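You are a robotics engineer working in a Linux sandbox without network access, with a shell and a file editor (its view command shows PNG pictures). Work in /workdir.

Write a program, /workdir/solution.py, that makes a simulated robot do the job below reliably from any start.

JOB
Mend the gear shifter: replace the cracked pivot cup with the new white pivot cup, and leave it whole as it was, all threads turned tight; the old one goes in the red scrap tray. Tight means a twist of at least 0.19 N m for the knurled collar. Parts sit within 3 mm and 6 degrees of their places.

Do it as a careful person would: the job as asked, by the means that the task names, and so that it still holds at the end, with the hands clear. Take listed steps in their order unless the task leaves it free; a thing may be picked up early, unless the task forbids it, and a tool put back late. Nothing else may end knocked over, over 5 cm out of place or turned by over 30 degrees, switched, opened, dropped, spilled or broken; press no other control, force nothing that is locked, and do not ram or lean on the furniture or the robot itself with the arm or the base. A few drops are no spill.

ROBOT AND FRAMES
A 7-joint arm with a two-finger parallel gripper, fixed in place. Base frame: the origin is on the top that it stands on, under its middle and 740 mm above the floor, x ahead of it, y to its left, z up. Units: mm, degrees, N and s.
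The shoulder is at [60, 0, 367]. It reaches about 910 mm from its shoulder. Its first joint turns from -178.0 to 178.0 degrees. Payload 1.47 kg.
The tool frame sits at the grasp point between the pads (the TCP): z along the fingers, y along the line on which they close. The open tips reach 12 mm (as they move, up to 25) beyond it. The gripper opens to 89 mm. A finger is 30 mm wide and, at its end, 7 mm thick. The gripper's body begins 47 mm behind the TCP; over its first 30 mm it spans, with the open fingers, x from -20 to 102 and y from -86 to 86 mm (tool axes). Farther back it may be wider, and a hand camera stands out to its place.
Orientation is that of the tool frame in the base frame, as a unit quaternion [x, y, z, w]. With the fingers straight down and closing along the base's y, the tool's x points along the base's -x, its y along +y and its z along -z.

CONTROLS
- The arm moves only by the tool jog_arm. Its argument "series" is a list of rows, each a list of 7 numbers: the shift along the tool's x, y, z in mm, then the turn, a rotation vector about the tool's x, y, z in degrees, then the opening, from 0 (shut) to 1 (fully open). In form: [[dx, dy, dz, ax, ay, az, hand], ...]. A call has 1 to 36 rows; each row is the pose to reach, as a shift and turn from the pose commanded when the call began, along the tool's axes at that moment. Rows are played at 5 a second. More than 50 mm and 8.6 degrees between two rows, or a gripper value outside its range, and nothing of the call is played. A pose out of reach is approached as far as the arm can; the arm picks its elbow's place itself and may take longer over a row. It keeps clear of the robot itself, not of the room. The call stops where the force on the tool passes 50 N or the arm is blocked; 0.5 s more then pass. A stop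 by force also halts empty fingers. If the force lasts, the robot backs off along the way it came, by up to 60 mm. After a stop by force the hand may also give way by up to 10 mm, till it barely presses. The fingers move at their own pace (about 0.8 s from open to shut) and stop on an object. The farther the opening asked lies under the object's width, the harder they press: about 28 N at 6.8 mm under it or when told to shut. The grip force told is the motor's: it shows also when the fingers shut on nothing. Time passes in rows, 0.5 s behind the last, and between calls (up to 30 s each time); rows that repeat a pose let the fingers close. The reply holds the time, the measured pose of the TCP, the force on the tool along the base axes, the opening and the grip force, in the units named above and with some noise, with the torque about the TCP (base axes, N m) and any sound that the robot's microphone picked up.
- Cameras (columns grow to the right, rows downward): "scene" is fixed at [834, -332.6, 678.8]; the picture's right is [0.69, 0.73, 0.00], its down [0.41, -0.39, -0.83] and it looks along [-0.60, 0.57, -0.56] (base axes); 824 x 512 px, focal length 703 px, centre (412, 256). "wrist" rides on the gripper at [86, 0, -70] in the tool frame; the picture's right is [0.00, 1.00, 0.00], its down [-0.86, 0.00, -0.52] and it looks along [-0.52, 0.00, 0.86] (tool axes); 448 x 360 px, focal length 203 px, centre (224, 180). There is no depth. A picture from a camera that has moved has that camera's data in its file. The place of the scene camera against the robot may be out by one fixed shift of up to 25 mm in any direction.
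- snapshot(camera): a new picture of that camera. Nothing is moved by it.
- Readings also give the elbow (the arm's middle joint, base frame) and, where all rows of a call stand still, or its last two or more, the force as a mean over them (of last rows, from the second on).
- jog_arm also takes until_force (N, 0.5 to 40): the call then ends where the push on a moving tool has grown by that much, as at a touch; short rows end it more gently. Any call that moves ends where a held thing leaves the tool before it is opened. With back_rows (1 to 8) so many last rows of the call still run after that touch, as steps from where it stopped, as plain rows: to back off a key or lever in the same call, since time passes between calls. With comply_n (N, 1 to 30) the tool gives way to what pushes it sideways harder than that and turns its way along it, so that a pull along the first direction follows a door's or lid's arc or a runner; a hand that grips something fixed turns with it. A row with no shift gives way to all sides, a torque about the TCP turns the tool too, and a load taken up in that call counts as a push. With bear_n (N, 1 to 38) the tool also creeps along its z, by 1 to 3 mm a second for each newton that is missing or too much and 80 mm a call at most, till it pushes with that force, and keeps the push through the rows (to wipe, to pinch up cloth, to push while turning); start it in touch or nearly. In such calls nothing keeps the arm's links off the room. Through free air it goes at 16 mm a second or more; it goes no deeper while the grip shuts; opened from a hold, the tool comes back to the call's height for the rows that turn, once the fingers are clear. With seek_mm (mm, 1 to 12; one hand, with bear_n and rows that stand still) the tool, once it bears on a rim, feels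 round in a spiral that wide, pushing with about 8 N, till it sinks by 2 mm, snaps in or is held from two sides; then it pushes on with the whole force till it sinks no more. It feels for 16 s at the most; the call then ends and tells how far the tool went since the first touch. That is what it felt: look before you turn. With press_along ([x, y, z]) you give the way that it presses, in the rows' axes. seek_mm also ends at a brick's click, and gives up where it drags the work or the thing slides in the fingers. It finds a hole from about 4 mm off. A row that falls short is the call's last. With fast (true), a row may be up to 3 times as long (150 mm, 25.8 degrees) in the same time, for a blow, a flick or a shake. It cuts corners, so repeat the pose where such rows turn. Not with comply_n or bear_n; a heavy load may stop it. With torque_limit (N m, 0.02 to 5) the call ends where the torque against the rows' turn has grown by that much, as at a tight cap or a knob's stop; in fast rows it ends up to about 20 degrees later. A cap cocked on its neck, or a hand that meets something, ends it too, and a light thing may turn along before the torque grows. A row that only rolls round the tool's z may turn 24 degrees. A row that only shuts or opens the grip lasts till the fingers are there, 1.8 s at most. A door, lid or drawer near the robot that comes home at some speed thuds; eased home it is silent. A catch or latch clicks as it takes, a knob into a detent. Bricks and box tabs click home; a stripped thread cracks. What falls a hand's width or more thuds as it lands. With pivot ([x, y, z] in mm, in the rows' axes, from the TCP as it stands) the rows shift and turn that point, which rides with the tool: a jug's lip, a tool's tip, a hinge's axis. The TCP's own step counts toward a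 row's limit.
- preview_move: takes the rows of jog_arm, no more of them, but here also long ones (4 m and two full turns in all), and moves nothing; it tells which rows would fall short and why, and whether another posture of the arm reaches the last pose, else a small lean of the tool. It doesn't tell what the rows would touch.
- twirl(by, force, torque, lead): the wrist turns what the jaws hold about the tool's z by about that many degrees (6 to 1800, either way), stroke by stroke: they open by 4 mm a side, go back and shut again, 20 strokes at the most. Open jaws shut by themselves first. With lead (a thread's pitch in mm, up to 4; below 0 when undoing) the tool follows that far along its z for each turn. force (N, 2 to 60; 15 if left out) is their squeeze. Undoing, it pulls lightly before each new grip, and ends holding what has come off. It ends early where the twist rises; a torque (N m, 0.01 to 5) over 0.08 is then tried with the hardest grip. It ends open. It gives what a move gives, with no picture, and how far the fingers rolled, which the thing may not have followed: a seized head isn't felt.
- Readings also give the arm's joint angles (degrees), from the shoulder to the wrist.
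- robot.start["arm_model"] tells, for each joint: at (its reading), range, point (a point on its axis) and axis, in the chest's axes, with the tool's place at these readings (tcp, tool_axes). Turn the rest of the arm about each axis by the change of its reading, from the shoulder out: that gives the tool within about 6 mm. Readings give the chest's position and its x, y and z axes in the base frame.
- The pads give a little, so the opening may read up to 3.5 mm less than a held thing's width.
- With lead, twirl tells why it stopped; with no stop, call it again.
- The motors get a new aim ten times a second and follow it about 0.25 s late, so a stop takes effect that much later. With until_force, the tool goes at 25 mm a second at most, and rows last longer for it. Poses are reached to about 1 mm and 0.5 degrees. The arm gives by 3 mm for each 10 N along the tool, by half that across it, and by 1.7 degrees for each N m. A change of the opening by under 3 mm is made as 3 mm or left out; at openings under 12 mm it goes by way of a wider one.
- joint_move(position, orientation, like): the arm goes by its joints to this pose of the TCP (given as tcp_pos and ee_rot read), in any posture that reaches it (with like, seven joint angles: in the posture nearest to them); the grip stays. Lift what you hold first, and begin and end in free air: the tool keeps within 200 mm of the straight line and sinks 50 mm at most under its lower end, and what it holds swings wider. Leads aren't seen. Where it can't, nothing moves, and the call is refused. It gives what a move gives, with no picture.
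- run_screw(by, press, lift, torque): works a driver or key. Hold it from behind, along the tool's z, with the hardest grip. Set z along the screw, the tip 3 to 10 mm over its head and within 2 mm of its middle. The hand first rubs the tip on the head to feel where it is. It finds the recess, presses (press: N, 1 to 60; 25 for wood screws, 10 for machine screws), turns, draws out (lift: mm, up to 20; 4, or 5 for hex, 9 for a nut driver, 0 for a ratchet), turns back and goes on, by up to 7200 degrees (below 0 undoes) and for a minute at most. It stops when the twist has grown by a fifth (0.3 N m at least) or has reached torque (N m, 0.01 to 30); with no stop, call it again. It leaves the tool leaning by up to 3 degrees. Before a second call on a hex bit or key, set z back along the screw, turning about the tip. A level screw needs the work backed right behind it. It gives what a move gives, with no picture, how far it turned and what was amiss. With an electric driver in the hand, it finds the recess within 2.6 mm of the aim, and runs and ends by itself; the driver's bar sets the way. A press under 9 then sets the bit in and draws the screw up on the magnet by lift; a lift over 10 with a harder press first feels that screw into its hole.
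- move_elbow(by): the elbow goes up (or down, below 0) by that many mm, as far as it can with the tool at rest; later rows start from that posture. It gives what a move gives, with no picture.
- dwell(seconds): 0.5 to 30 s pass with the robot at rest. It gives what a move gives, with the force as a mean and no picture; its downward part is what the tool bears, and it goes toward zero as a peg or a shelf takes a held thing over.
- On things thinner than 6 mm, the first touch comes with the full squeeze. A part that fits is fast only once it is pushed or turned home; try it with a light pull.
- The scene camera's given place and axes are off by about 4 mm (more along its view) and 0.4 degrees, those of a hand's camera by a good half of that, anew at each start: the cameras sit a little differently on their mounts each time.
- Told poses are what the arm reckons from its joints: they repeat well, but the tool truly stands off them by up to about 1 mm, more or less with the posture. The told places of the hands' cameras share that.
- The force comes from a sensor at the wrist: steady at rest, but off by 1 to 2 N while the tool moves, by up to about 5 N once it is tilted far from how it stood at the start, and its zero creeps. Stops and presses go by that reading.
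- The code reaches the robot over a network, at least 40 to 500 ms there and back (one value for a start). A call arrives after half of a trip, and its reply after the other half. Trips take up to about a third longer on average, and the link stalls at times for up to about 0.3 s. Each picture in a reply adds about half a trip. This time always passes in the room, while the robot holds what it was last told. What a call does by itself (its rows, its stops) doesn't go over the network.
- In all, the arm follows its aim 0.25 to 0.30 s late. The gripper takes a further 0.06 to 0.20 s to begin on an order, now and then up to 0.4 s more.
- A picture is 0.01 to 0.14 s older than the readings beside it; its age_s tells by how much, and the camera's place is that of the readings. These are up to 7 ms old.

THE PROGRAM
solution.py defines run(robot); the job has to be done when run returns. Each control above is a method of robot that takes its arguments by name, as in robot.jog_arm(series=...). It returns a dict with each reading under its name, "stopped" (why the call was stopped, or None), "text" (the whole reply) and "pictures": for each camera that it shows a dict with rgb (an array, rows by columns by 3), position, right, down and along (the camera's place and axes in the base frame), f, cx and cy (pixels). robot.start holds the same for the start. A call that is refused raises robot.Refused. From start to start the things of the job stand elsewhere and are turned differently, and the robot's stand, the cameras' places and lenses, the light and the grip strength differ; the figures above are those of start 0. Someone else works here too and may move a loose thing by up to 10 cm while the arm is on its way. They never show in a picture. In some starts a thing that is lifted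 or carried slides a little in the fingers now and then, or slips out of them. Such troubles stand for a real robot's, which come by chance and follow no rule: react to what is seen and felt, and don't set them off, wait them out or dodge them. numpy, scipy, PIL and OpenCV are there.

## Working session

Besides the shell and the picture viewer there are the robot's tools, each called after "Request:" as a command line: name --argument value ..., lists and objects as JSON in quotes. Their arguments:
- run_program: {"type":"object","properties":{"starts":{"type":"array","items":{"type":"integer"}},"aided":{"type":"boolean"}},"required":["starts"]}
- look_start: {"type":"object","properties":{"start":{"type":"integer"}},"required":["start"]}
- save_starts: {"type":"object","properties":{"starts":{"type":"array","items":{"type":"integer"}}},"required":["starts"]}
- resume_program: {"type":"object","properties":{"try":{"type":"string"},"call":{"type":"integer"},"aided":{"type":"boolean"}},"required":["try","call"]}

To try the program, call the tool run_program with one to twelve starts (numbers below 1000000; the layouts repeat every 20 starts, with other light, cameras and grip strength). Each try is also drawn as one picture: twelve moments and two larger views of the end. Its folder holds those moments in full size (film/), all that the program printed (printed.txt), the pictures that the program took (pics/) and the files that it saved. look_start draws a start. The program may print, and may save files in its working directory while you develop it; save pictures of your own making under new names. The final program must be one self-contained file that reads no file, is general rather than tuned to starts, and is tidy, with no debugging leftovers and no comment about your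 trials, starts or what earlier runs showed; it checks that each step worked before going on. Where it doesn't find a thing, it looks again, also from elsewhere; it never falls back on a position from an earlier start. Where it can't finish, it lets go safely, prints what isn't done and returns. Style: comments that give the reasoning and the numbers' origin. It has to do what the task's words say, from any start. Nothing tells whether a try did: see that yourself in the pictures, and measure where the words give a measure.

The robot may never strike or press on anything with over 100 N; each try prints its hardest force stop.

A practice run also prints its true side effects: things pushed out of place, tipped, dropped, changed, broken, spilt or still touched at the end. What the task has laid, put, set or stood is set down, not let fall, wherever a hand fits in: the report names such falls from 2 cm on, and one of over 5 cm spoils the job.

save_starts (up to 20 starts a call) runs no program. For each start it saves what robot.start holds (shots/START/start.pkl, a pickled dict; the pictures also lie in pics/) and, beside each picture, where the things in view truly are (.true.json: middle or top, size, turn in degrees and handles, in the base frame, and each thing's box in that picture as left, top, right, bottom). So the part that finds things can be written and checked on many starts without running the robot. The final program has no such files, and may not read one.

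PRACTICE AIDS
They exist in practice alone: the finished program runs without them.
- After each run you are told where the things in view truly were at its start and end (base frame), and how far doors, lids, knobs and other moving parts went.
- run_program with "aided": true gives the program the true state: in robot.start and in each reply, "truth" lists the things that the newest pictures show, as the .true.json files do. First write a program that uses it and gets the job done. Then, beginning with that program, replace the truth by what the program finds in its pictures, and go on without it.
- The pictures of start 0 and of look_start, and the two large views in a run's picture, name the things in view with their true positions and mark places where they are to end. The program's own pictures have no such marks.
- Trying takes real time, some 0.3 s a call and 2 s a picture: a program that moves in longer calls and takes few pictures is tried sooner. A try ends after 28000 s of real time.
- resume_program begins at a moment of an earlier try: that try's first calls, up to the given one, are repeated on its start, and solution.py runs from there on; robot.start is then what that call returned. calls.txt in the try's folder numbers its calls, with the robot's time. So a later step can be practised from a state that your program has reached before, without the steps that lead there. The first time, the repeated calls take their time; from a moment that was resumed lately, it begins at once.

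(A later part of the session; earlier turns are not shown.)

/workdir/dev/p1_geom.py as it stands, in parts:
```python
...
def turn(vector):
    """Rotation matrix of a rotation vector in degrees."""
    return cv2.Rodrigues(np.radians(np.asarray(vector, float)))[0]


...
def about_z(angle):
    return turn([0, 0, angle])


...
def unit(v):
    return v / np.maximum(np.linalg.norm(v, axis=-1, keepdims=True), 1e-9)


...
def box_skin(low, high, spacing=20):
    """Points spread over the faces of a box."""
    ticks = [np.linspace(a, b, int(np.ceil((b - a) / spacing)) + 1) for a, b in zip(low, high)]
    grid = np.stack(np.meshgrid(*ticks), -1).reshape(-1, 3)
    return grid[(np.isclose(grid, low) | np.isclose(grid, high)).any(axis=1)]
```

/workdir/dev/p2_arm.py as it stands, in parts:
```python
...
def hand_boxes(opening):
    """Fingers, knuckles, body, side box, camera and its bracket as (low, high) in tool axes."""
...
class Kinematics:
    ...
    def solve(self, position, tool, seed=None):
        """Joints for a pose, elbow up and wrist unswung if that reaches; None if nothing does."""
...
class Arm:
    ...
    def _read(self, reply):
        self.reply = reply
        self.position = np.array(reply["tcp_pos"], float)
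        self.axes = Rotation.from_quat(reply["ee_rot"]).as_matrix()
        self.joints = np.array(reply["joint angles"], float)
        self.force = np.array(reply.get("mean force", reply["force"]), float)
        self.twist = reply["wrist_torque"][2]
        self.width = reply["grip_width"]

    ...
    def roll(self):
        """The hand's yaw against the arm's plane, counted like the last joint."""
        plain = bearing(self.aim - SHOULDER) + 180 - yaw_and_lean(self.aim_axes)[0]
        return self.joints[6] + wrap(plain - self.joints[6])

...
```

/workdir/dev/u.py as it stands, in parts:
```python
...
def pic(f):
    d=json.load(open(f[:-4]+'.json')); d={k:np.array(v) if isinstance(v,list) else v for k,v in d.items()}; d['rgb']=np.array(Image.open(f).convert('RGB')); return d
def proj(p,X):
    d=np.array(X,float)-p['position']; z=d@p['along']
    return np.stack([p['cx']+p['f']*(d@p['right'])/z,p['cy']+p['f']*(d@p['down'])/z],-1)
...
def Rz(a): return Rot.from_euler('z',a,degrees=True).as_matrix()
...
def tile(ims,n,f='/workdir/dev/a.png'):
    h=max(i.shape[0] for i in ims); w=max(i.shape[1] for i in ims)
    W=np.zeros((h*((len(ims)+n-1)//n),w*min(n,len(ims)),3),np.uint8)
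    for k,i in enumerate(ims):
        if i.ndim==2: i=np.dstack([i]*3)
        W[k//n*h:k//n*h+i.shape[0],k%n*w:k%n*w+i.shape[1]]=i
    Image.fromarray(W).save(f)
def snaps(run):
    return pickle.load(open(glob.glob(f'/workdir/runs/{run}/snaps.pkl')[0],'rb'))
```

View /workdir/dev/a.png

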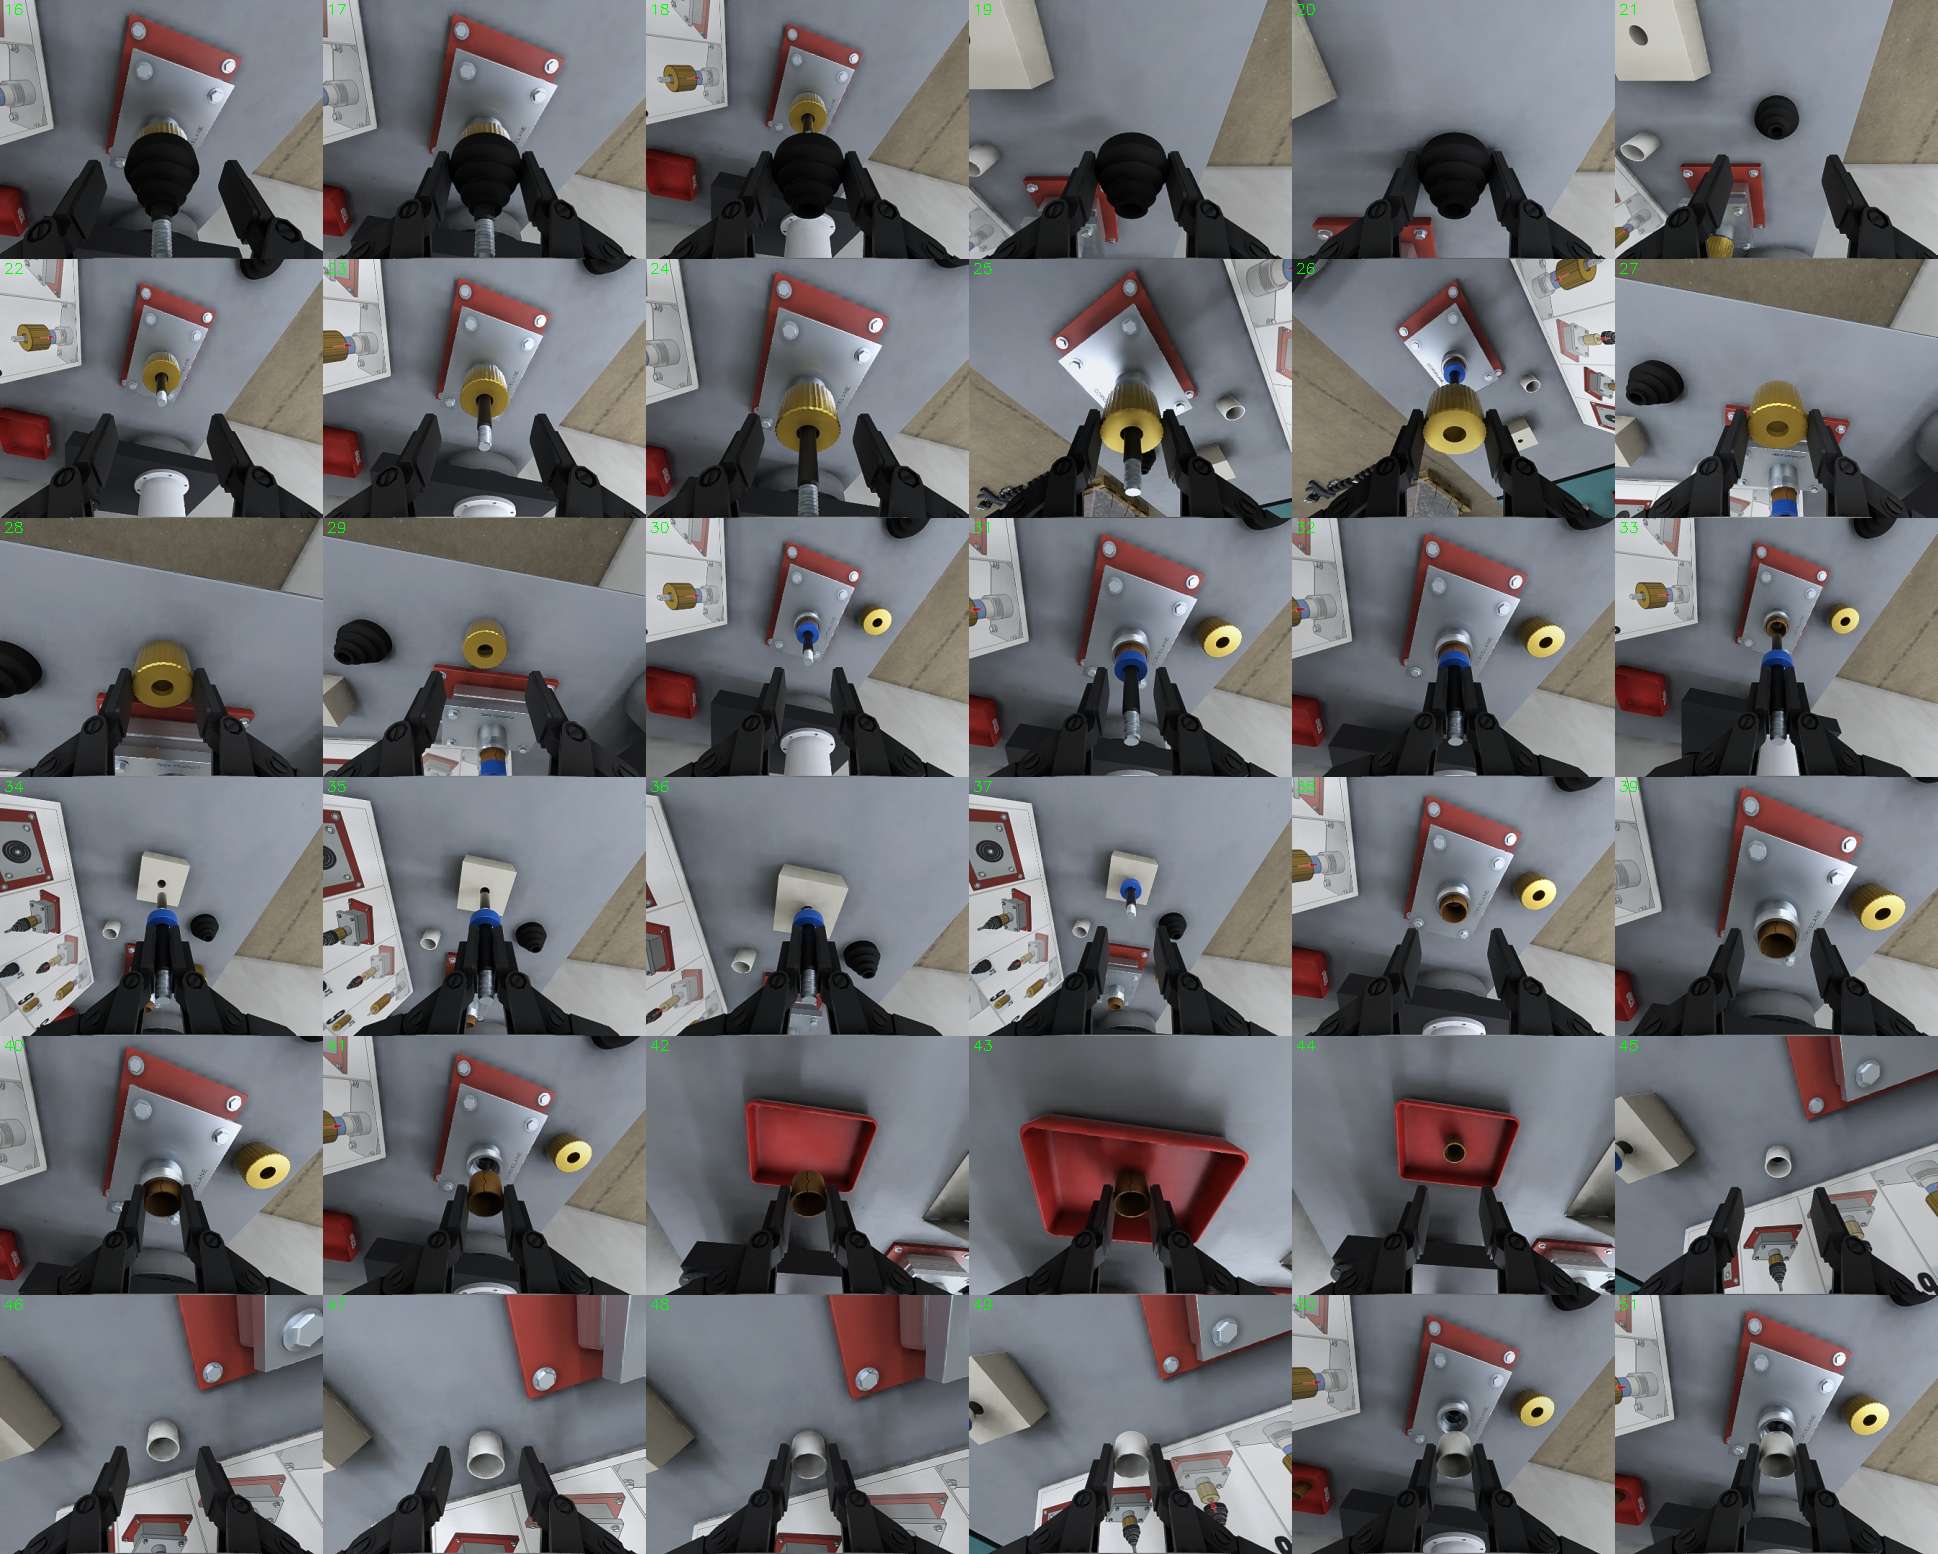

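```bash
cd /workdir/runs; for r in 21 22 23 26 29 31 32 33; do echo == $r; grep -n "torque_limit" 009_start$r/printed.txt | tail -1 | cut -d: -f1 | while read n; do sed -n "$n,$((n+22))p" 009_start$r/printed.txt | grep -E "jog_a|knurled" | sed -E 's/.*yaw ([-0-9.]+).*Tz ([-0-9.]+) w ([0-9.]+) ([0-9.]+).*/\1:\2(\4)/; s/ +T knurled collar \[[^]]*\] ([-0-9.]+).*/[collar \1]/' | tr '\n' ' '; done; echo; done
```

```text
== 21
174.8:-0.37(27.6) [collar 104.0] 173.3:0.31(27.6) 170.1:0.31(27.4) 167.3:0.32(27.7) 164.7:0.46(27.1) 161.4:0.4(27.7) 158.2:0.27(27.6) 155.3:0.3(27.6) 152.5:0.33(27.6) 149.1:0.36(28.1) 146.0:0.24(27.9) [collar 97.0] 145.4:-0.03(0.1) 145.4:-0.04(0.0) 145.4:-0.03(0.0) 145.4:-0.03(0.1) -179.4:-0.03(0.1) 
== 22
163.6:-0.15(27.7) [collar 115.0] 161.2:0.2(26.8) 158.5:0.22(26.6) 155.4:0.28(26.7) 152.5:0.32(27.1) 149.7:0.34(27.2) 146.6:0.37(27.3) 143.7:0.37(27.0) 140.8:0.47(27.0) 137.8:0.56(28.1) 135.0:0.48(27.7) [collar 96.0] 133.9:0.02(0.0) 133.8:0.0(0.1) 133.8:0.0(0.1) 133.8:0.0(0.1) -145.1:0.02(0.1) 
== 23
123.0:-0.2(27.5) [collar 116.0] 121.0:0.21(27.1) 118.0:0.25(27.4) 115.2:0.27(27.2) 112.2:0.34(27.3) 109.3:0.34(26.8) 106.3:0.32(27.7) 103.6:0.5(27.8) 100.2:0.44(27.9) 97.1:0.3(28.1) 94.3:0.33(26.9) [collar 99.0] 93.8:0.0(0.1) 93.8:0.0(0.1) 93.8:0.0(0.2) 93.8:0.0(0.2) 130.1:0.0(0.1) 
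== 26
52.5:-0.22(27.6) [collar 20.0] 50.8:0.24(27.8) 47.9:0.27(27.5) 44.7:0.31(27.6) 41.8:0.3(27.6) 38.6:0.33(27.3) 35.5:0.33(27.7) 32.9:0.44(27.7) 29.8:0.3(26.9) 26.7:0.33(27.3) 23.7:0.42(27.6) [collar 4.0] 23.2:0.0(0.1) 23.2:-0.01(0.1) 23.2:0.0(0.0) 23.2:-0.01(0.1) 90.1:0.0(0.0) 
== 29
163.0:-0.24(27.7) [collar 106.0] 161.0:0.3(27.1) 158.1:0.34(27.5) 155.0:0.33(27.1) 151.8:0.34(27.1) 149.1:0.44(27.5) 146.2:0.36(27.0) 143.2:0.36(27.2) 140.2:0.42(27.8) 137.3:0.45(27.4) 134.0:0.35(27.5) [collar 95.0] 133.5:0.0(0.0) 133.3:0.0(0.1) 133.5:0.0(0.2) 133.5:0.0(0.2) -140.4:0.0(0.1) 
== 31
122.3:-0.3(27.5) [collar 167.0] 120.7:0.27(27.2) 117.3:0.22(27.5) 114.7:0.32(27.0) 111.6:0.32(27.6) 108.6:0.41(26.8) 105.8:0.44(27.8) 102.3:0.32(27.1) 99.7:0.41(27.1) 96.9:0.45(27.0) 93.7:0.45(27.8) [collar 156.0] 93.0:-0.03(0.2) 93.0:-0.03(0.0) 93.0:-0.03(0.0) 93.0:-0.03(0.1) 129.8:-0.02(0.0) 
== 32
151.8:-0.28(27.9) [collar 106.0] 149.9:0.32(27.7) 147.0:0.34(27.6) 144.0:0.32(28.0) 141.1:0.45(27.3) 138.2:0.44(28.4) 134.8:0.32(27.4) 131.8:0.27(28.1) 129.1:0.39(28.1) 126.3:0.42(28.0) 123.1:0.3(27.7) [collar 97.0] 122.3:-0.01(0.0) 122.4:-0.02(0.0) 122.4:-0.01(0.1) 122.4:-0.01(0.2) -137.1:-0.01(0.1) 
== 33
161.7:-0.15(28.2) [collar 114.0] 159.0:0.2(27.1) 156.0:0.23(27.5) 153.2:0.28(27.5) 150.3:0.3(27.0) 147.1:0.35(27.4) 144.1:0.35(27.6) 141.5:0.43(27.5) 138.7:0.49(27.3) 135.5:0.48(27.6) 132.4:0.39(27.9) [collar 95.0] 131.6:0.0(0.0) 131.5:-0.01(0.0) 131.5:0.0(0.0) 131.6:0.0(0.0) 174.3:0.0(0.0) 
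```

```bash
cd /workdir/dev; cat > mine.py <<'E'
from u import *
import sys
for r in sys.argv[1:]:
    D=snaps(r)['snaps']; print('==',r)
    last={}
    for i,s in enumerate(D):
        p=np.array(s['last']['tcp_pos']); R=Rot.from_quat(s['last']['ee_rot']).as_matrix(); gf=s['last']['grip_force']
        for t in s['truth'] or []:
            if 'centre' not in t: c=np.array(t['top'])
            else: c=np.array(t['centre'])
            loc=(c-p)@R; held=gf>1 and np.hypot(*loc[:2])<12 and loc[2]<50
            k=t['name']
            if k in last:
                c0,l0,h0,t0=last[k]
                if held and h0 and np.linalg.norm(c-c0)>5:
                    if np.linalg.norm(loc-l0)>1.6 or abs(t.get('tilt',0)-t0)>=2: print(i,'slide',k,l0.round(1),loc.round(1),t.get('tilt'))
                elif not held and not h0 and np.linalg.norm(c-c0)>2: print(i,'move',k,c0,c,t.get('tilt'))
            last[k]=(c,loc,held,t.get('tilt',0))
E
python3 mine.py 009_start{21,22,23,25,26,29,31,32,33,34}
```

```text
== 009_start21
27 slide knurled collar [-1.  -0.5 29. ] [-0.4  0.2 34.2] 0
79 slide rubber dust boot [ 0.3 -0.3  4.8] [-0.6  1.1  4. ] 2
== 009_start22
36 slide shift lever [-0.3 -0.9 40.3] [-1.   0.5 40.8] 1
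79 slide rubber dust boot [0.3 0.1 4.7] [0.8 0.3 3.3] 3
== 009_start23
67 slide knurled collar [ 0.8 -0.8 29.3] [ 0.7 -0.  32.8] 0
70 slide knurled collar [ 0.3  0.7 32.8] [ 0.3 -0.7 32.1] 0
79 slide rubber dust boot [-0.2 -0.1  4.9] [-0.7 -0.   3.7] 2
== 009_start25
44 move scrap [790. -60.   4.] [789. -57.   4.] None
44 move red scrap tray [790. -60.  15.] [789. -57.  15.] 0
52 slide white pivot cup [-0.3 -0.2 30.8] [-0.2  0.1 29.1] 0
== 009_start26
27 slide knurled collar [ 0.7  0.4 29.1] [-0.7 -0.8 28.9] 1
59 move lever holder [  10. -650.   20.] [  12. -649.   20.] 0
71 slide knurled collar [ 1.7  0.5 28.9] [-0.4 -0.8 28.5] 0
80 slide rubber dust boot [-0.5 -1.   5.7] [-0.8 -1.7  1.6] 2
== 009_start29
79 slide rubber dust boot [ 0.5 -0.1  5.3] [1.2 0.2 3.5] 3
== 009_start31
71 slide knurled collar [ 0.5  0.7 28.3] [ 0.4 -0.8 27.9] 0
80 slide rubber dust boot [0.1 0.  5.8] [ 0.1 -0.9  2.9] 2
== 009_start32
27 slide knurled collar [-0.2  0.3 28.4] [-0.4 -0.1 33.2] 0
34 slide blue seat ring [ 0.5 -0.  40.8] [ 0.5 -0.4 42.4] 0
63 move knurled collar [ 509. -100.   18.] [ 461. -141.   18.] 0
80 slide rubber dust boot [0.3 0.3 6. ] [-0.2 -0.1 10.5] 1
== 009_start33
79 slide rubber dust boot [-0.9  0.4  5.5] [-0.8 -0.2  3.7] 1
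== 009_start34
19 slide rubber dust boot [0.5 0.2 4.7] [-1.7 -0.3  5.2] 1
20 slide rubber dust boot [-1.7 -0.3  5.2] [-0.1 -0.2  5. ] 0
48 move leaflet [493.  88. 133.] [503.  96. 133.] 0
49 move leaflet [503.  96. 133.] [506.  84. 133.] 0
51 move leaflet [506.  84. 133.] [501.  92. 133.] 0
```

```bash
cd /workdir/dev; cat > c1.py <<'E'
from u import *
import sys
def chroma(rgb):
    L=np.log(cv2.GaussianBlur(rgb.astype(np.float32),(0,0),0.7)+8)
    return L.mean(-1),L[...,0]-L[...,2],L[...,1]-(L[...,0]+L[...,2])/2
ims=[]
for r in ['21','22','23','25','26','29','31','32','33','34']:
    Z=snaps('009_start'+r); D=Z['snaps']
    T={t['name']:t for t in D[11]['truth']}; S=np.array(T['shift lever']['centre']); S[2]=0; A=Rz(T['shift lever']['yaw'])
    a=np.linspace(0,6.28,200); P=S+np.c_[135*np.cos(a),110*np.sin(a),0*a]@A.T
    out=[]
    for i in range(3,16):
        p=D[i]['pic']; uv=proj(p,P).astype(int); ok=(uv[:,0]>0)&(uv[:,0]<448)&(uv[:,1]>0)&(uv[:,1]<220)
        f=np.dstack(chroma(p['rgb']))
        if ok.sum()>30: out.append(np.median(f[uv[ok,1],uv[ok,0]],0))
    out=np.array(out); ref=np.median(out,0); print(r,ref.round(3),out.std(0).round(3))
    for i in (6,9,45):
        p=D[i]['pic']; l,w,g=chroma(p['rgb'])
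        im=np.clip(128+np.dstack([(w-ref[1])*600,(g-ref[2])*900,-(w-ref[1])*600]),0,255).astype(np.uint8)
        ims+= [cv2.resize(x,None,fx=.7,fy=.7,interpolation=cv2.INTER_AREA)[:200] for x in(p['rgb'],im)]
tile(ims,6)
E
python3 c1.py
```

```text
21 [ 4.93  -0.117 -0.008] [0.048 0.001 0.   ]
22 [ 5.021e+00  1.100e-02 -1.000e-03] [0.043 0.002 0.001]
23 [ 4.907e+00  5.600e-02 -2.000e-03] [0.081 0.001 0.   ]
25 [4.712 0.047 0.008] [0.035 0.002 0.   ]
26 [ 4.898e+00 -6.600e-02 -2.000e-03] [0.046 0.002 0.001]
29 [ 4.81  -0.047  0.015] [0.062 0.002 0.001]
31 [4.825 0.04  0.012] [0.072 0.001 0.   ]
32 [4.539 0.08  0.018] [0.049 0.002 0.001]
33 [ 4.711e+00 -6.900e-02  4.000e-03] [0.056 0.002 0.   ]
34 [ 4.601 -0.107  0.026] [0.052 0.001 0.001]
```

View /workdir/dev/a.png

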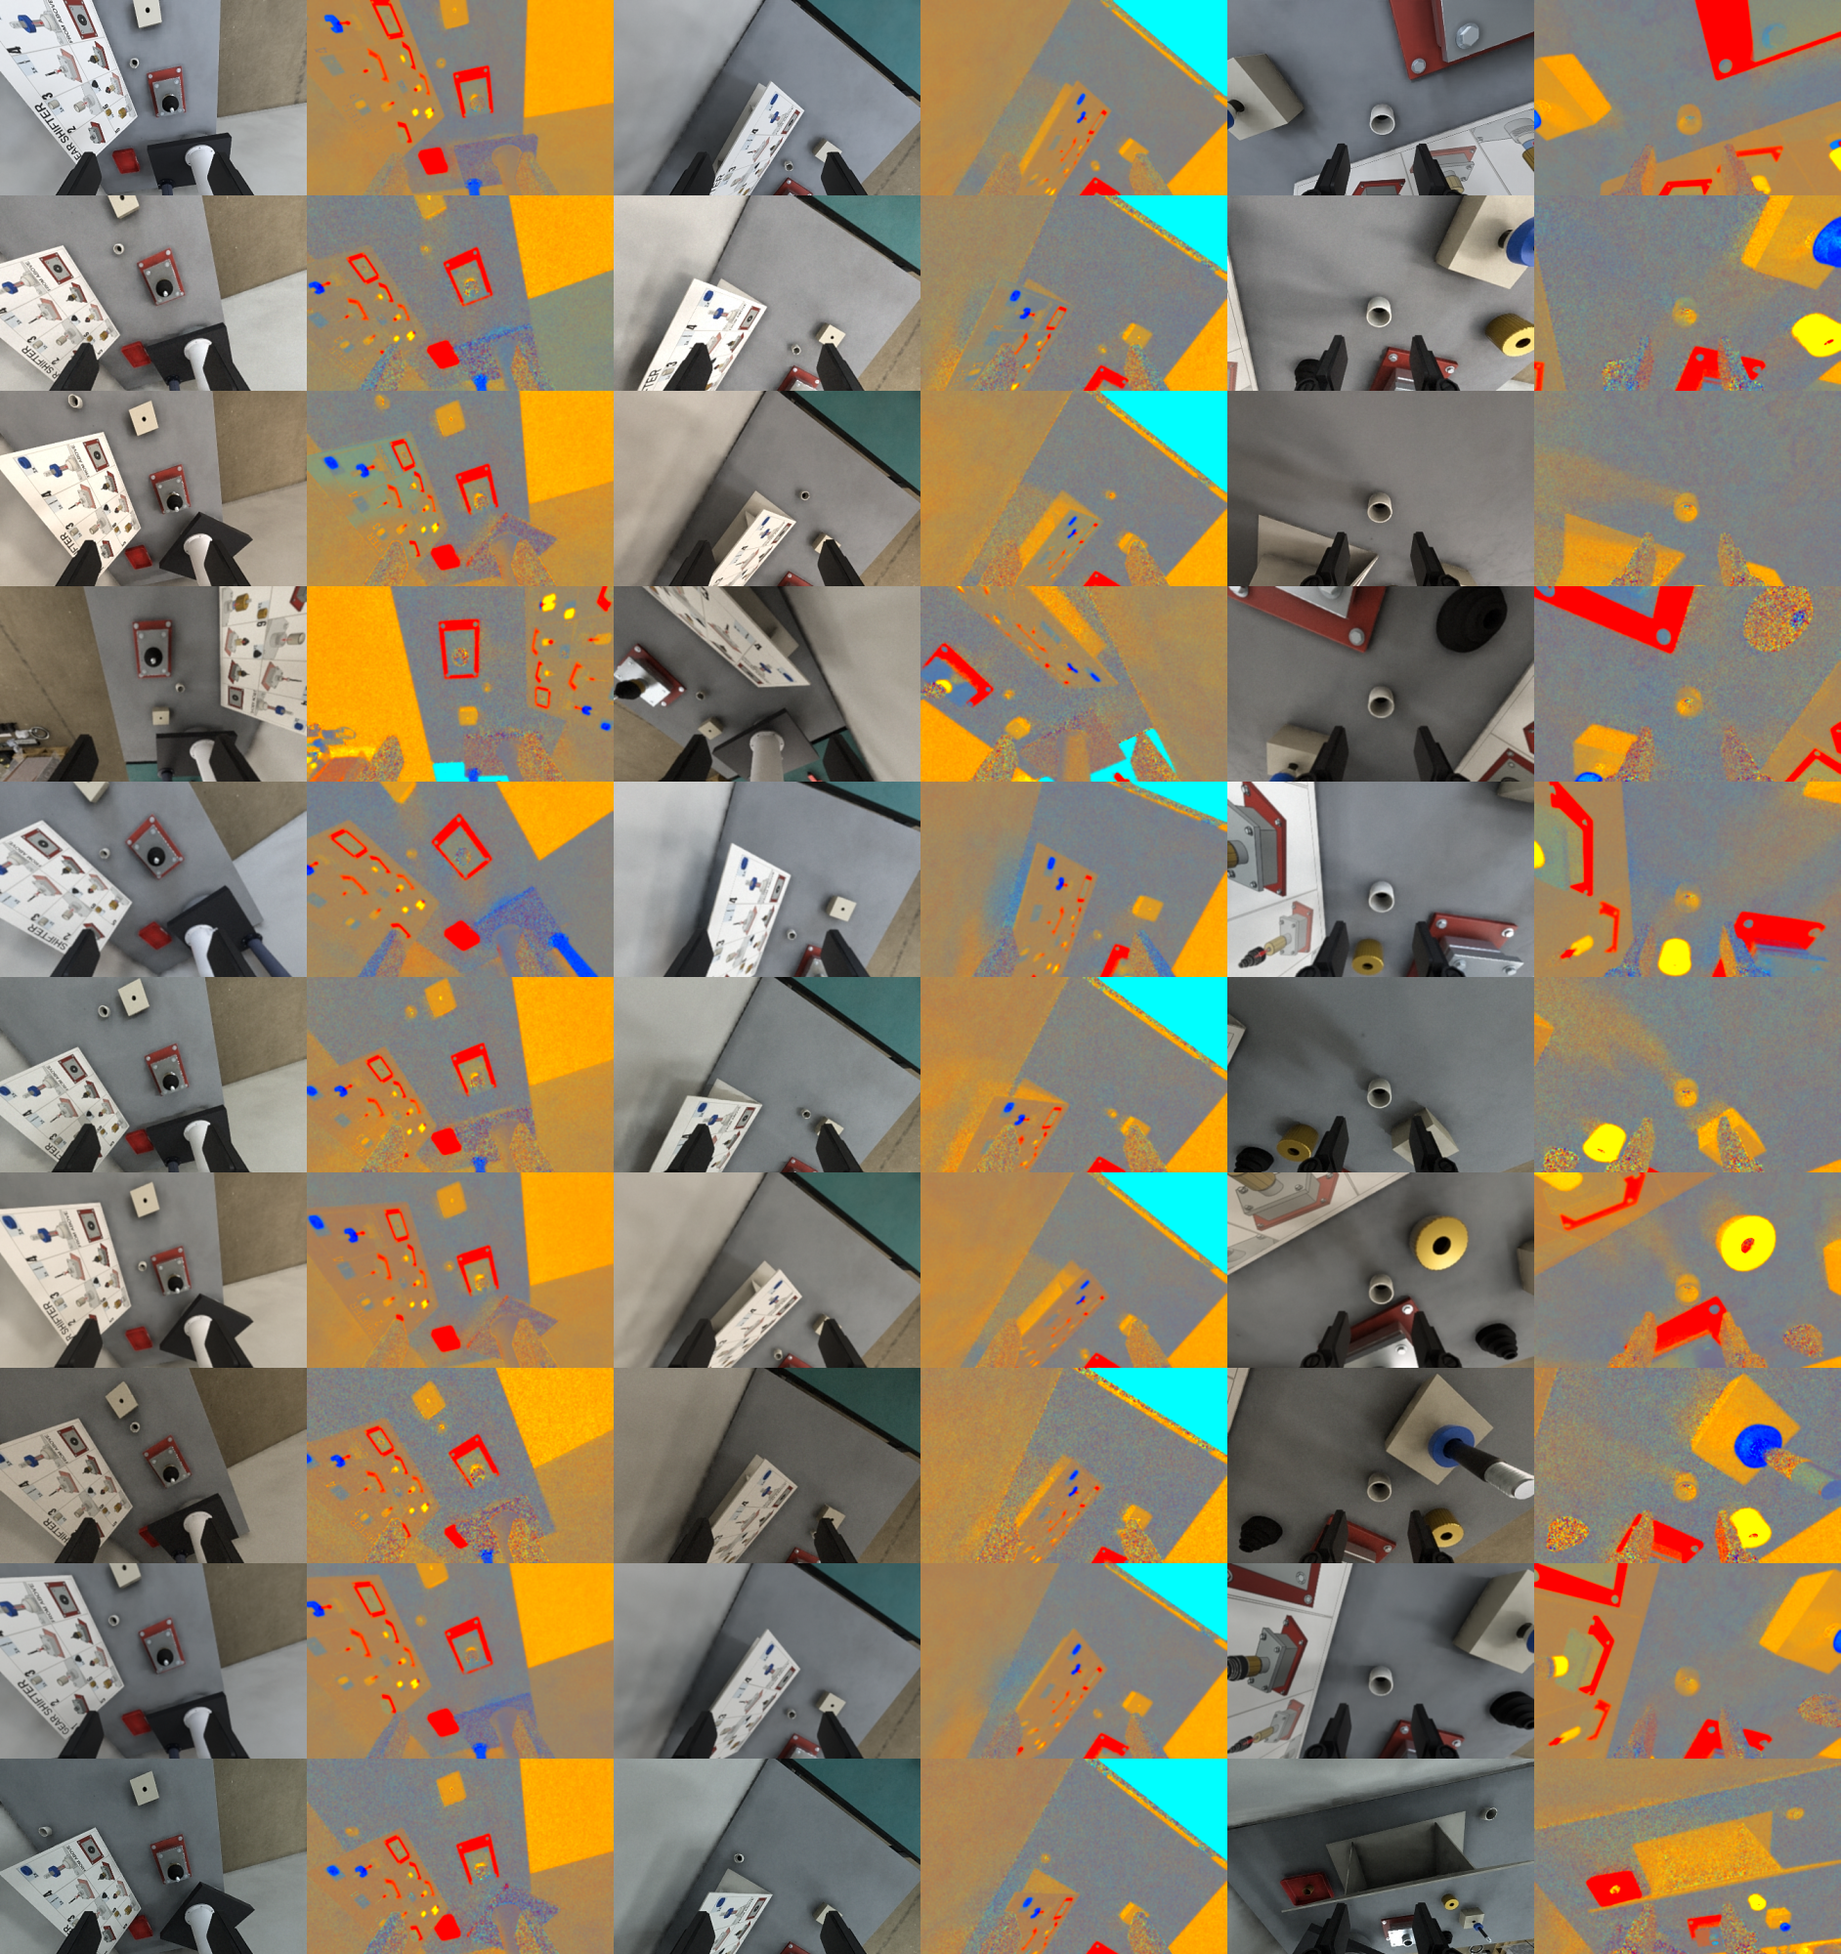

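```bash
cd /workdir/dev; cat > c2.py <<'E'
from u import *
D=snaps('009_start21')['snaps']; print({k:v for k,v in D[15]['pic'].items() if k!='rgb'})
def g(im): return (255*(im/255.)**0.55).astype(np.uint8)
def crop(im,x,y,w=120,h=150): return cv2.resize(im[y-h//2:y+h//2,x-w//2:x+w//2],None,fx=4,fy=4,interpolation=cv2.INTER_CUBIC)
ims=[g(crop(D[19]['pic']['rgb'],224,245)),g(crop(D[27]['pic']['rgb'],60,170)),g(crop(D[34]['pic']['rgb'],224,200)),g(crop(D[31]['pic']['rgb'],224,230,120,180))]
ims+=[g(cv2.resize(pic('../runs/004_start0/pics/111_wrist.png')['rgb'][:,100:340],None,fx=2,fy=2)),g(crop(D[29]['pic']['rgb'],224,270,120,180)),g(crop(D[50]['pic']['rgb'],224,200)),g(crop(D[38]['pic']['rgb'],224,180))]
tile(ims,4)
E
python3 c2.py
```

```text
{'position': array([409.8, 115.9, 236.3]), 'right': array([ 3.161e-01, -9.487e-01,  9.000e-04]), 'down': array([-0.8136, -0.2705,  0.5147]), 'along': array([-0.4881, -0.1634, -0.8574]), 'f': 202.7, 'cx': 224.0, 'cy': 180.0, 'age_s': 0.083}
```

View /workdir/dev/a.png

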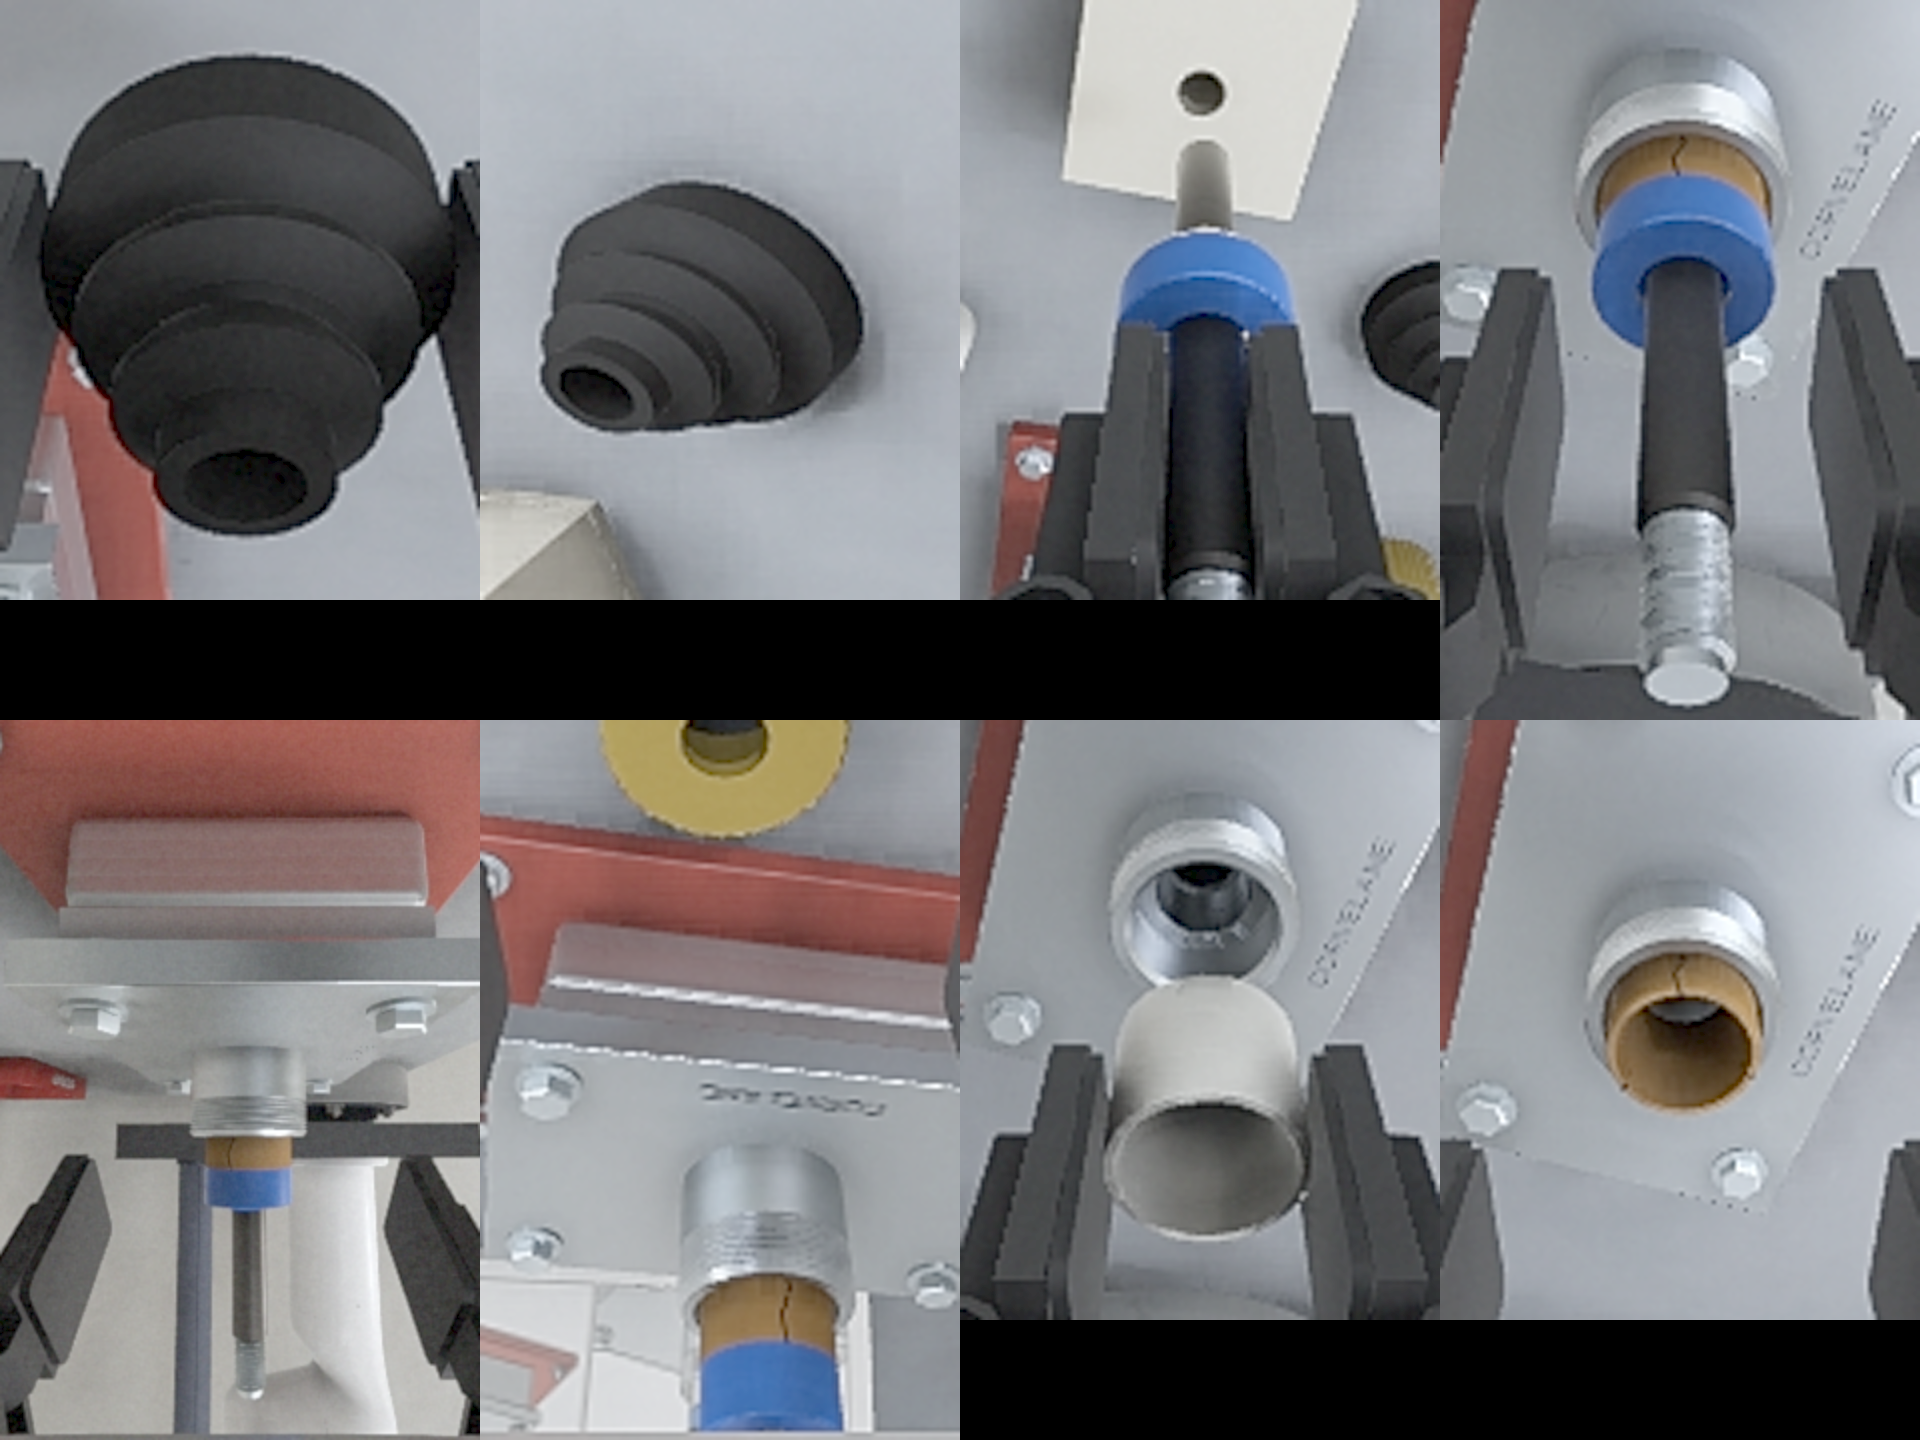

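```bash
cd /workdir/dev; cat > core0.py <<'E'
exec(open('/workdir/dev/p1_geom.py').read()); exec(open('/workdir/dev/p2_arm.py').read())
from u import *
class Pose:
    def __init__(s,origin,axes=np.eye(3)): s.origin=np.array(origin,float); s.axes=axes
    def apply(s,P): return P@s.axes.T+s.origin
def lathe(colour,*profile):
    a=np.linspace(0,2*np.pi,32,endpoint=False)
    return colour,np.vstack([np.c_[r*np.cos(a),r*np.sin(a),z+0*a] for z,r in profile])
def block(colour,hx,hy,*zs): return colour,np.array([(x,y,z) for x in(-hx,hx) for y in (-hy,hy) for z in zs],float)
def sample(im,uv):
    uv=(uv-0.5).astype(np.float32)
    return cv2.remap(im,uv[...,0],uv[...,1],cv2.INTER_LINEAR)
class View:
    def __init__(s,sn):
        p=sn['pic']; s.p=p; s.place=np.array(p['position']); s.axes=np.c_[p['right'],p['down'],p['along']]; s.f=p['f']; s.c=np.array([p['cx'],p['cy']])
        s.place0,s.axes0=s.place,s.axes
        s.rgb=cv2.GaussianBlur(p['rgb'].astype(np.float32),(0,0),0.6)
        s.open=np.ones(s.rgb.shape[:2],np.float32); l=sn['last']
        s.hand=Pose(l['tcp_pos'],Rot.from_quat(l['ee_rot']).as_matrix())
        for lo,hi in hand_boxes(l['grip_width'])[:7]:
            cv2.fillConvexPoly(s.open,cv2.convexHull(s.project(s.hand.apply(box_skin(lo,hi,200))).astype(np.int32)),0)
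        s.open=cv2.erode(s.open,np.ones((7,7)),borderValue=0)
        s.T={t['name']:t for t in sn['truth'] or []}
    def correct(s,c): s.place=s.place0+s.axes0@c[:3]; s.axes=s.axes0@turn(c[3:])
    def project(s,P):
        d=(P-s.place)@s.axes; return s.c+s.f*d[...,:2]/np.maximum(d[...,2:],5)
    def hulls(s,shape,pose):
        h=(s.place-pose.origin)@pose.axes[:,2]; out=[]
        for k,(c,P) in sorted(enumerate(shape),key=lambda p:-abs(h-p[1][1][:,2].mean())):
            uv=s.project(pose.apply(P)); i=cv2.convexHull(uv.astype(np.float32),returnPoints=False)[:,0]; out.append((k,i,uv[i]))
        return out
    def outline(s,shape,pose):
        H=s.hulls(shape,pose); off=np.cumsum([0]+[len(P) for c,P in shape]); R=[]
        for n,(k,i,uv) in enumerate(H):
            e=np.roll(uv,-1,0)-uv; L=np.linalg.norm(e,axis=1); cum=np.r_[0,np.cumsum(L)]
            t=np.interp(np.linspace(0,cum[-1],int(np.clip(cum[-1]/2,8,200)),endpoint=False),cum,np.arange(len(cum))); j=t.astype(int); fr=t-j
            q=uv[j]+e[j]*fr[:,None]; N=unit(e[j][:,::-1]*[1,-1]); ok=sample(s.open,q[None])[0]>.99
            for _,_,v in H[n+1:]:
                M=unit((np.roll(v,-1,0)-v)[:,::-1]*[1,-1]); ok&=(q@M.T-(v*M).sum(1)).max(1)>0.3
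            if shape[k][0]=='x': ok[:]=False
            if shape[k][0]=='dark':
                for kk,_,v in H[:n]:
                    if shape[kk][0]=='dark':
                        M=unit((np.roll(v,-1,0)-v)[:,::-1]*[1,-1]); ok&=(q@M.T-(v*M).sum(1)).max(1)>-0.3
            R.append(np.c_[off[k]+i[j],off[k]+np.roll(i,-1)[j],fr,N][ok])
        return np.vstack(R)
    def edges(s,shape,pose,sig):
        O=s.outline(shape,pose)
        if not len(O): return O,np.zeros((0,2)),np.zeros(0)
        q=s.project(pose.apply(pts(shape,O))); N=O[:,3:5]
        d=np.arange(-2.5*sig-1,2.5*sig+1.01,0.25)
        pr=np.mean([sample(s.rgb,q[:,None]+d[:,None]*N[:,None]+t*(N[:,::-1]*[1,-1])[:,None]) for t in(-1,0,1)],0)
        g=np.linalg.norm(ndimage.gaussian_filter1d(pr,2,axis=1,order=1),axis=-1)*4/1.73
        pk=(g==ndimage.maximum_filter1d(g,3,axis=1)); w=pk*g/(g+10)*np.exp(-.5*(d/sig)**2); b=w.argmax(1); gb=g[np.arange(len(b)),b]
        return O,q+d[b,None]*N,gb**2/(gb**2+36)
def pts(shape,O):
    P=np.vstack([p for c,p in shape]); return P[O[:,0].astype(int)]*(1-O[:,2:3])+P[O[:,1].astype(int)]*O[:,2:3]
def show(v,shape,pose,k=4,W=110):
    O,t,w=v.edges(shape,pose,1.); q=v.project(pose.apply(pts(shape,O))); c=(q.min(0)+q.max(0))/2
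    M=np.array([[k,0,k*(W/2-c[0]+.5)-.5],[0,k,k*(W/2-c[1]+.5)-.5]]); im=cv2.warpAffine((255*(v.p['rgb']/255)**.7).astype(np.uint8),M,(int(W*k),int(W*k)),flags=cv2.INTER_CUBIC)
    for a in (q-c+W/2)*k: cv2.circle(im,tuple(int(x) for x in a),1,(0,255,0),-1)
    return im
E
cat > m1.py <<'E'
from core0 import *
RUNS=['21','22','23','25','26','29','31','32','33','34']
def shifter(d): return [block('red',d[0],d[1],0,d[2]),block('grey',d[3],d[4],d[5]),block('x',50,35,10,d[5]-1),lathe('x',(58,19),(85,19))]
def stack(d): return [lathe('brass',(76,d[6]),(112,d[6])),lathe('brass',(112,d[6]))]
def boot(d,z=100): return [lathe('dark',(z,d[7]),(z+d[8],d[7])),lathe('dark',(z+d[8],21),(z+d[9],d[10])),lathe('dark',(z+d[9],15),(z+d[11],d[12])),lathe('dark',(z+d[11],d[13]),(z+42,d[13]))]
def tip(d): return [lathe('x',(142,6),(149,6)),lathe('x',(149,5),(166,5))]
def shaft(d): return [lathe('x',(112,9)),lathe('x',(112,6),(149,6)),lathe('x',(149,5),(166,5))]
d=np.array([90,62,6,70,45,58,25,28.5,13,24,23,33,16,9.5]); d0=d.copy()
V=[];X=[];TR=[]
for r in RUNS:
    D=snaps('009_start'+r)['snaps']; vs=[(View(D[i]),i>20) for i in (11,12,13,14,15,22,23,24,5,6,7,10)]; vs=[(v,b) for v,b in vs]
    t=vs[0][0].T['shift lever']; V.append(vs); X.append(np.r_[t['centre'][:2],t['yaw'],np.zeros(6)]); TR.append(X[-1][:3].copy())
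X=np.array(X)
def shp(d,b): return shifter(d)+stack(d)+(shaft(d) if b else boot(d)+tip(d))
def res(d,x,vs,E):
    pose=Pose([x[0],x[1],0],about_z(x[2])); out=[]; S=[shp(d,0),shp(d,1)]
    for (v,b),(O,t,w) in zip(vs,E):
        v.correct(x[3:]); out.append(((v.project(pose.apply(pts(S[b],O)))-t)*O[:,3:5]).sum(1)*w)
    return np.r_[np.concatenate(out),x[3:6]/2,x[6:]/.2]
for sig in (4,3,2,1.5,1.5,1,1,1):
    n=len(d); A=np.zeros((n+9*len(X),)*2); B=np.zeros(len(A))
    for k,(x,vs) in enumerate(zip(X,V)):
        for v,b in vs: v.correct(x[3:])
        E=[v.edges(shp(d,b),Pose([x[0],x[1],0],about_z(x[2])),sig) for v,b in vs]
        r=res(d,x,vs,E); J=np.array([(res(d+e[:n],x+e[n:],vs,E)-r)/.01 for e in np.eye(n+9)*.01]).T
        w=1/(1+(r/(.4*sig))**2); w[-6:]=1; i=np.r_[:n,n+9*k:n+9*k+9]; A[np.ix_(i,i)]+=J.T*w@J; B[i]+=J.T*w@r
    s=-np.linalg.solve(A+np.eye(len(A))*.3,B); d+=s[:n]; X+=s[n:].reshape(-1,9); print(d.round(1),np.median(abs(r)))
np.set_printoptions(suppress=True,linewidth=150); print(np.c_[X[:,:3]-TR,X[:,3:]].round(2))
ims=[]
for k in (0,3):
  for v,b in [V[k][i] for i in(0,2,4,6)]: x=X[k]; v.correct(x[3:]); ims.append(show(v,shp(d,b),Pose([x[0],x[1],0],about_z(x[2])),2,240))
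tile(ims,4)
E
time python3 m1.py
```

```text
[91.5 62.5  4.3 70.2 46.8 56.3 25.2 28.2 14.6 22.2 24.1 33.8 16.1 10. ] 1.9153091907501212
[92.8 63.1  2.4 70.3 47.8 56.  25.1 28.1 15.2 20.3 25.2 34.2 16.2 10.3] 1.2058220058679796
[94.2 63.8  0.  70.3 48.3 56.  25.  28.  15.4 19.1 25.8 34.3 16.2 10.5] 0.6202416345477111
[95.2 64.3 -1.2 70.4 48.5 55.8 24.9 28.1 15.3 18.2 26.3 34.2 16.3 10.6] 0.2430118173360892
[95.6 64.5  1.2 70.5 48.6 55.7 24.9 28.1 15.3 17.5 26.7 34.1 16.4 10.6] 0.24172541499137784
[95.7 64.7  1.6 70.5 48.6 55.7 24.9 28.1 15.3 17.1 27.  34.  16.5 10.6] 0.24035586416722288
[95.7 64.8  2.  70.5 48.6 55.6 24.9 28.1 15.4 17.  27.  33.9 16.6 10.7] 0.2406865954399029
[95.7 64.9  2.4 70.5 48.6 55.6 24.9 28.1 15.4 17.  27.  33.8 16.6 10.7] 0.24080909043550436
[[-0.74 -1.06  0.15 -0.09 -2.53  2.53  0.14 -0.21 -0.24]
 [ 0.59 -1.41  0.08  1.77 -0.24  0.49 -0.18  0.07 -0.23]
 [ 0.03  0.53  0.02  0.08 -1.28 -1.67 -0.14  0.17  0.14]
 [-2.2  -1.12  0.1  -0.43  1.49  6.99  0.04 -0.1  -0.01]
 [-1.84  1.35 -0.01  0.25  1.08  3.17  0.01 -0.21 -0.23]
 [ 0.75  0.83  0.04  1.68  0.77 -2.83  0.13 -0.07  0.07]
 [-1.   -1.6  -0.01 -0.66  0.92 -1.69  0.02  0.13 -0.24]
 [-1.01  0.82  0.09  2.36 -2.05 -4.62  0.19  0.03 -0.29]
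 [ 0.32  0.77  0.01 -0.59 -0.43 -5.24  0.04  0.05 -0.41]
 [ 1.32 -0.07  0.04 -0.72 -2.58  1.23  0.48  0.01  0.14]]
real	0m16.054s
user	0m22.932s
sys	0m0.620s
```

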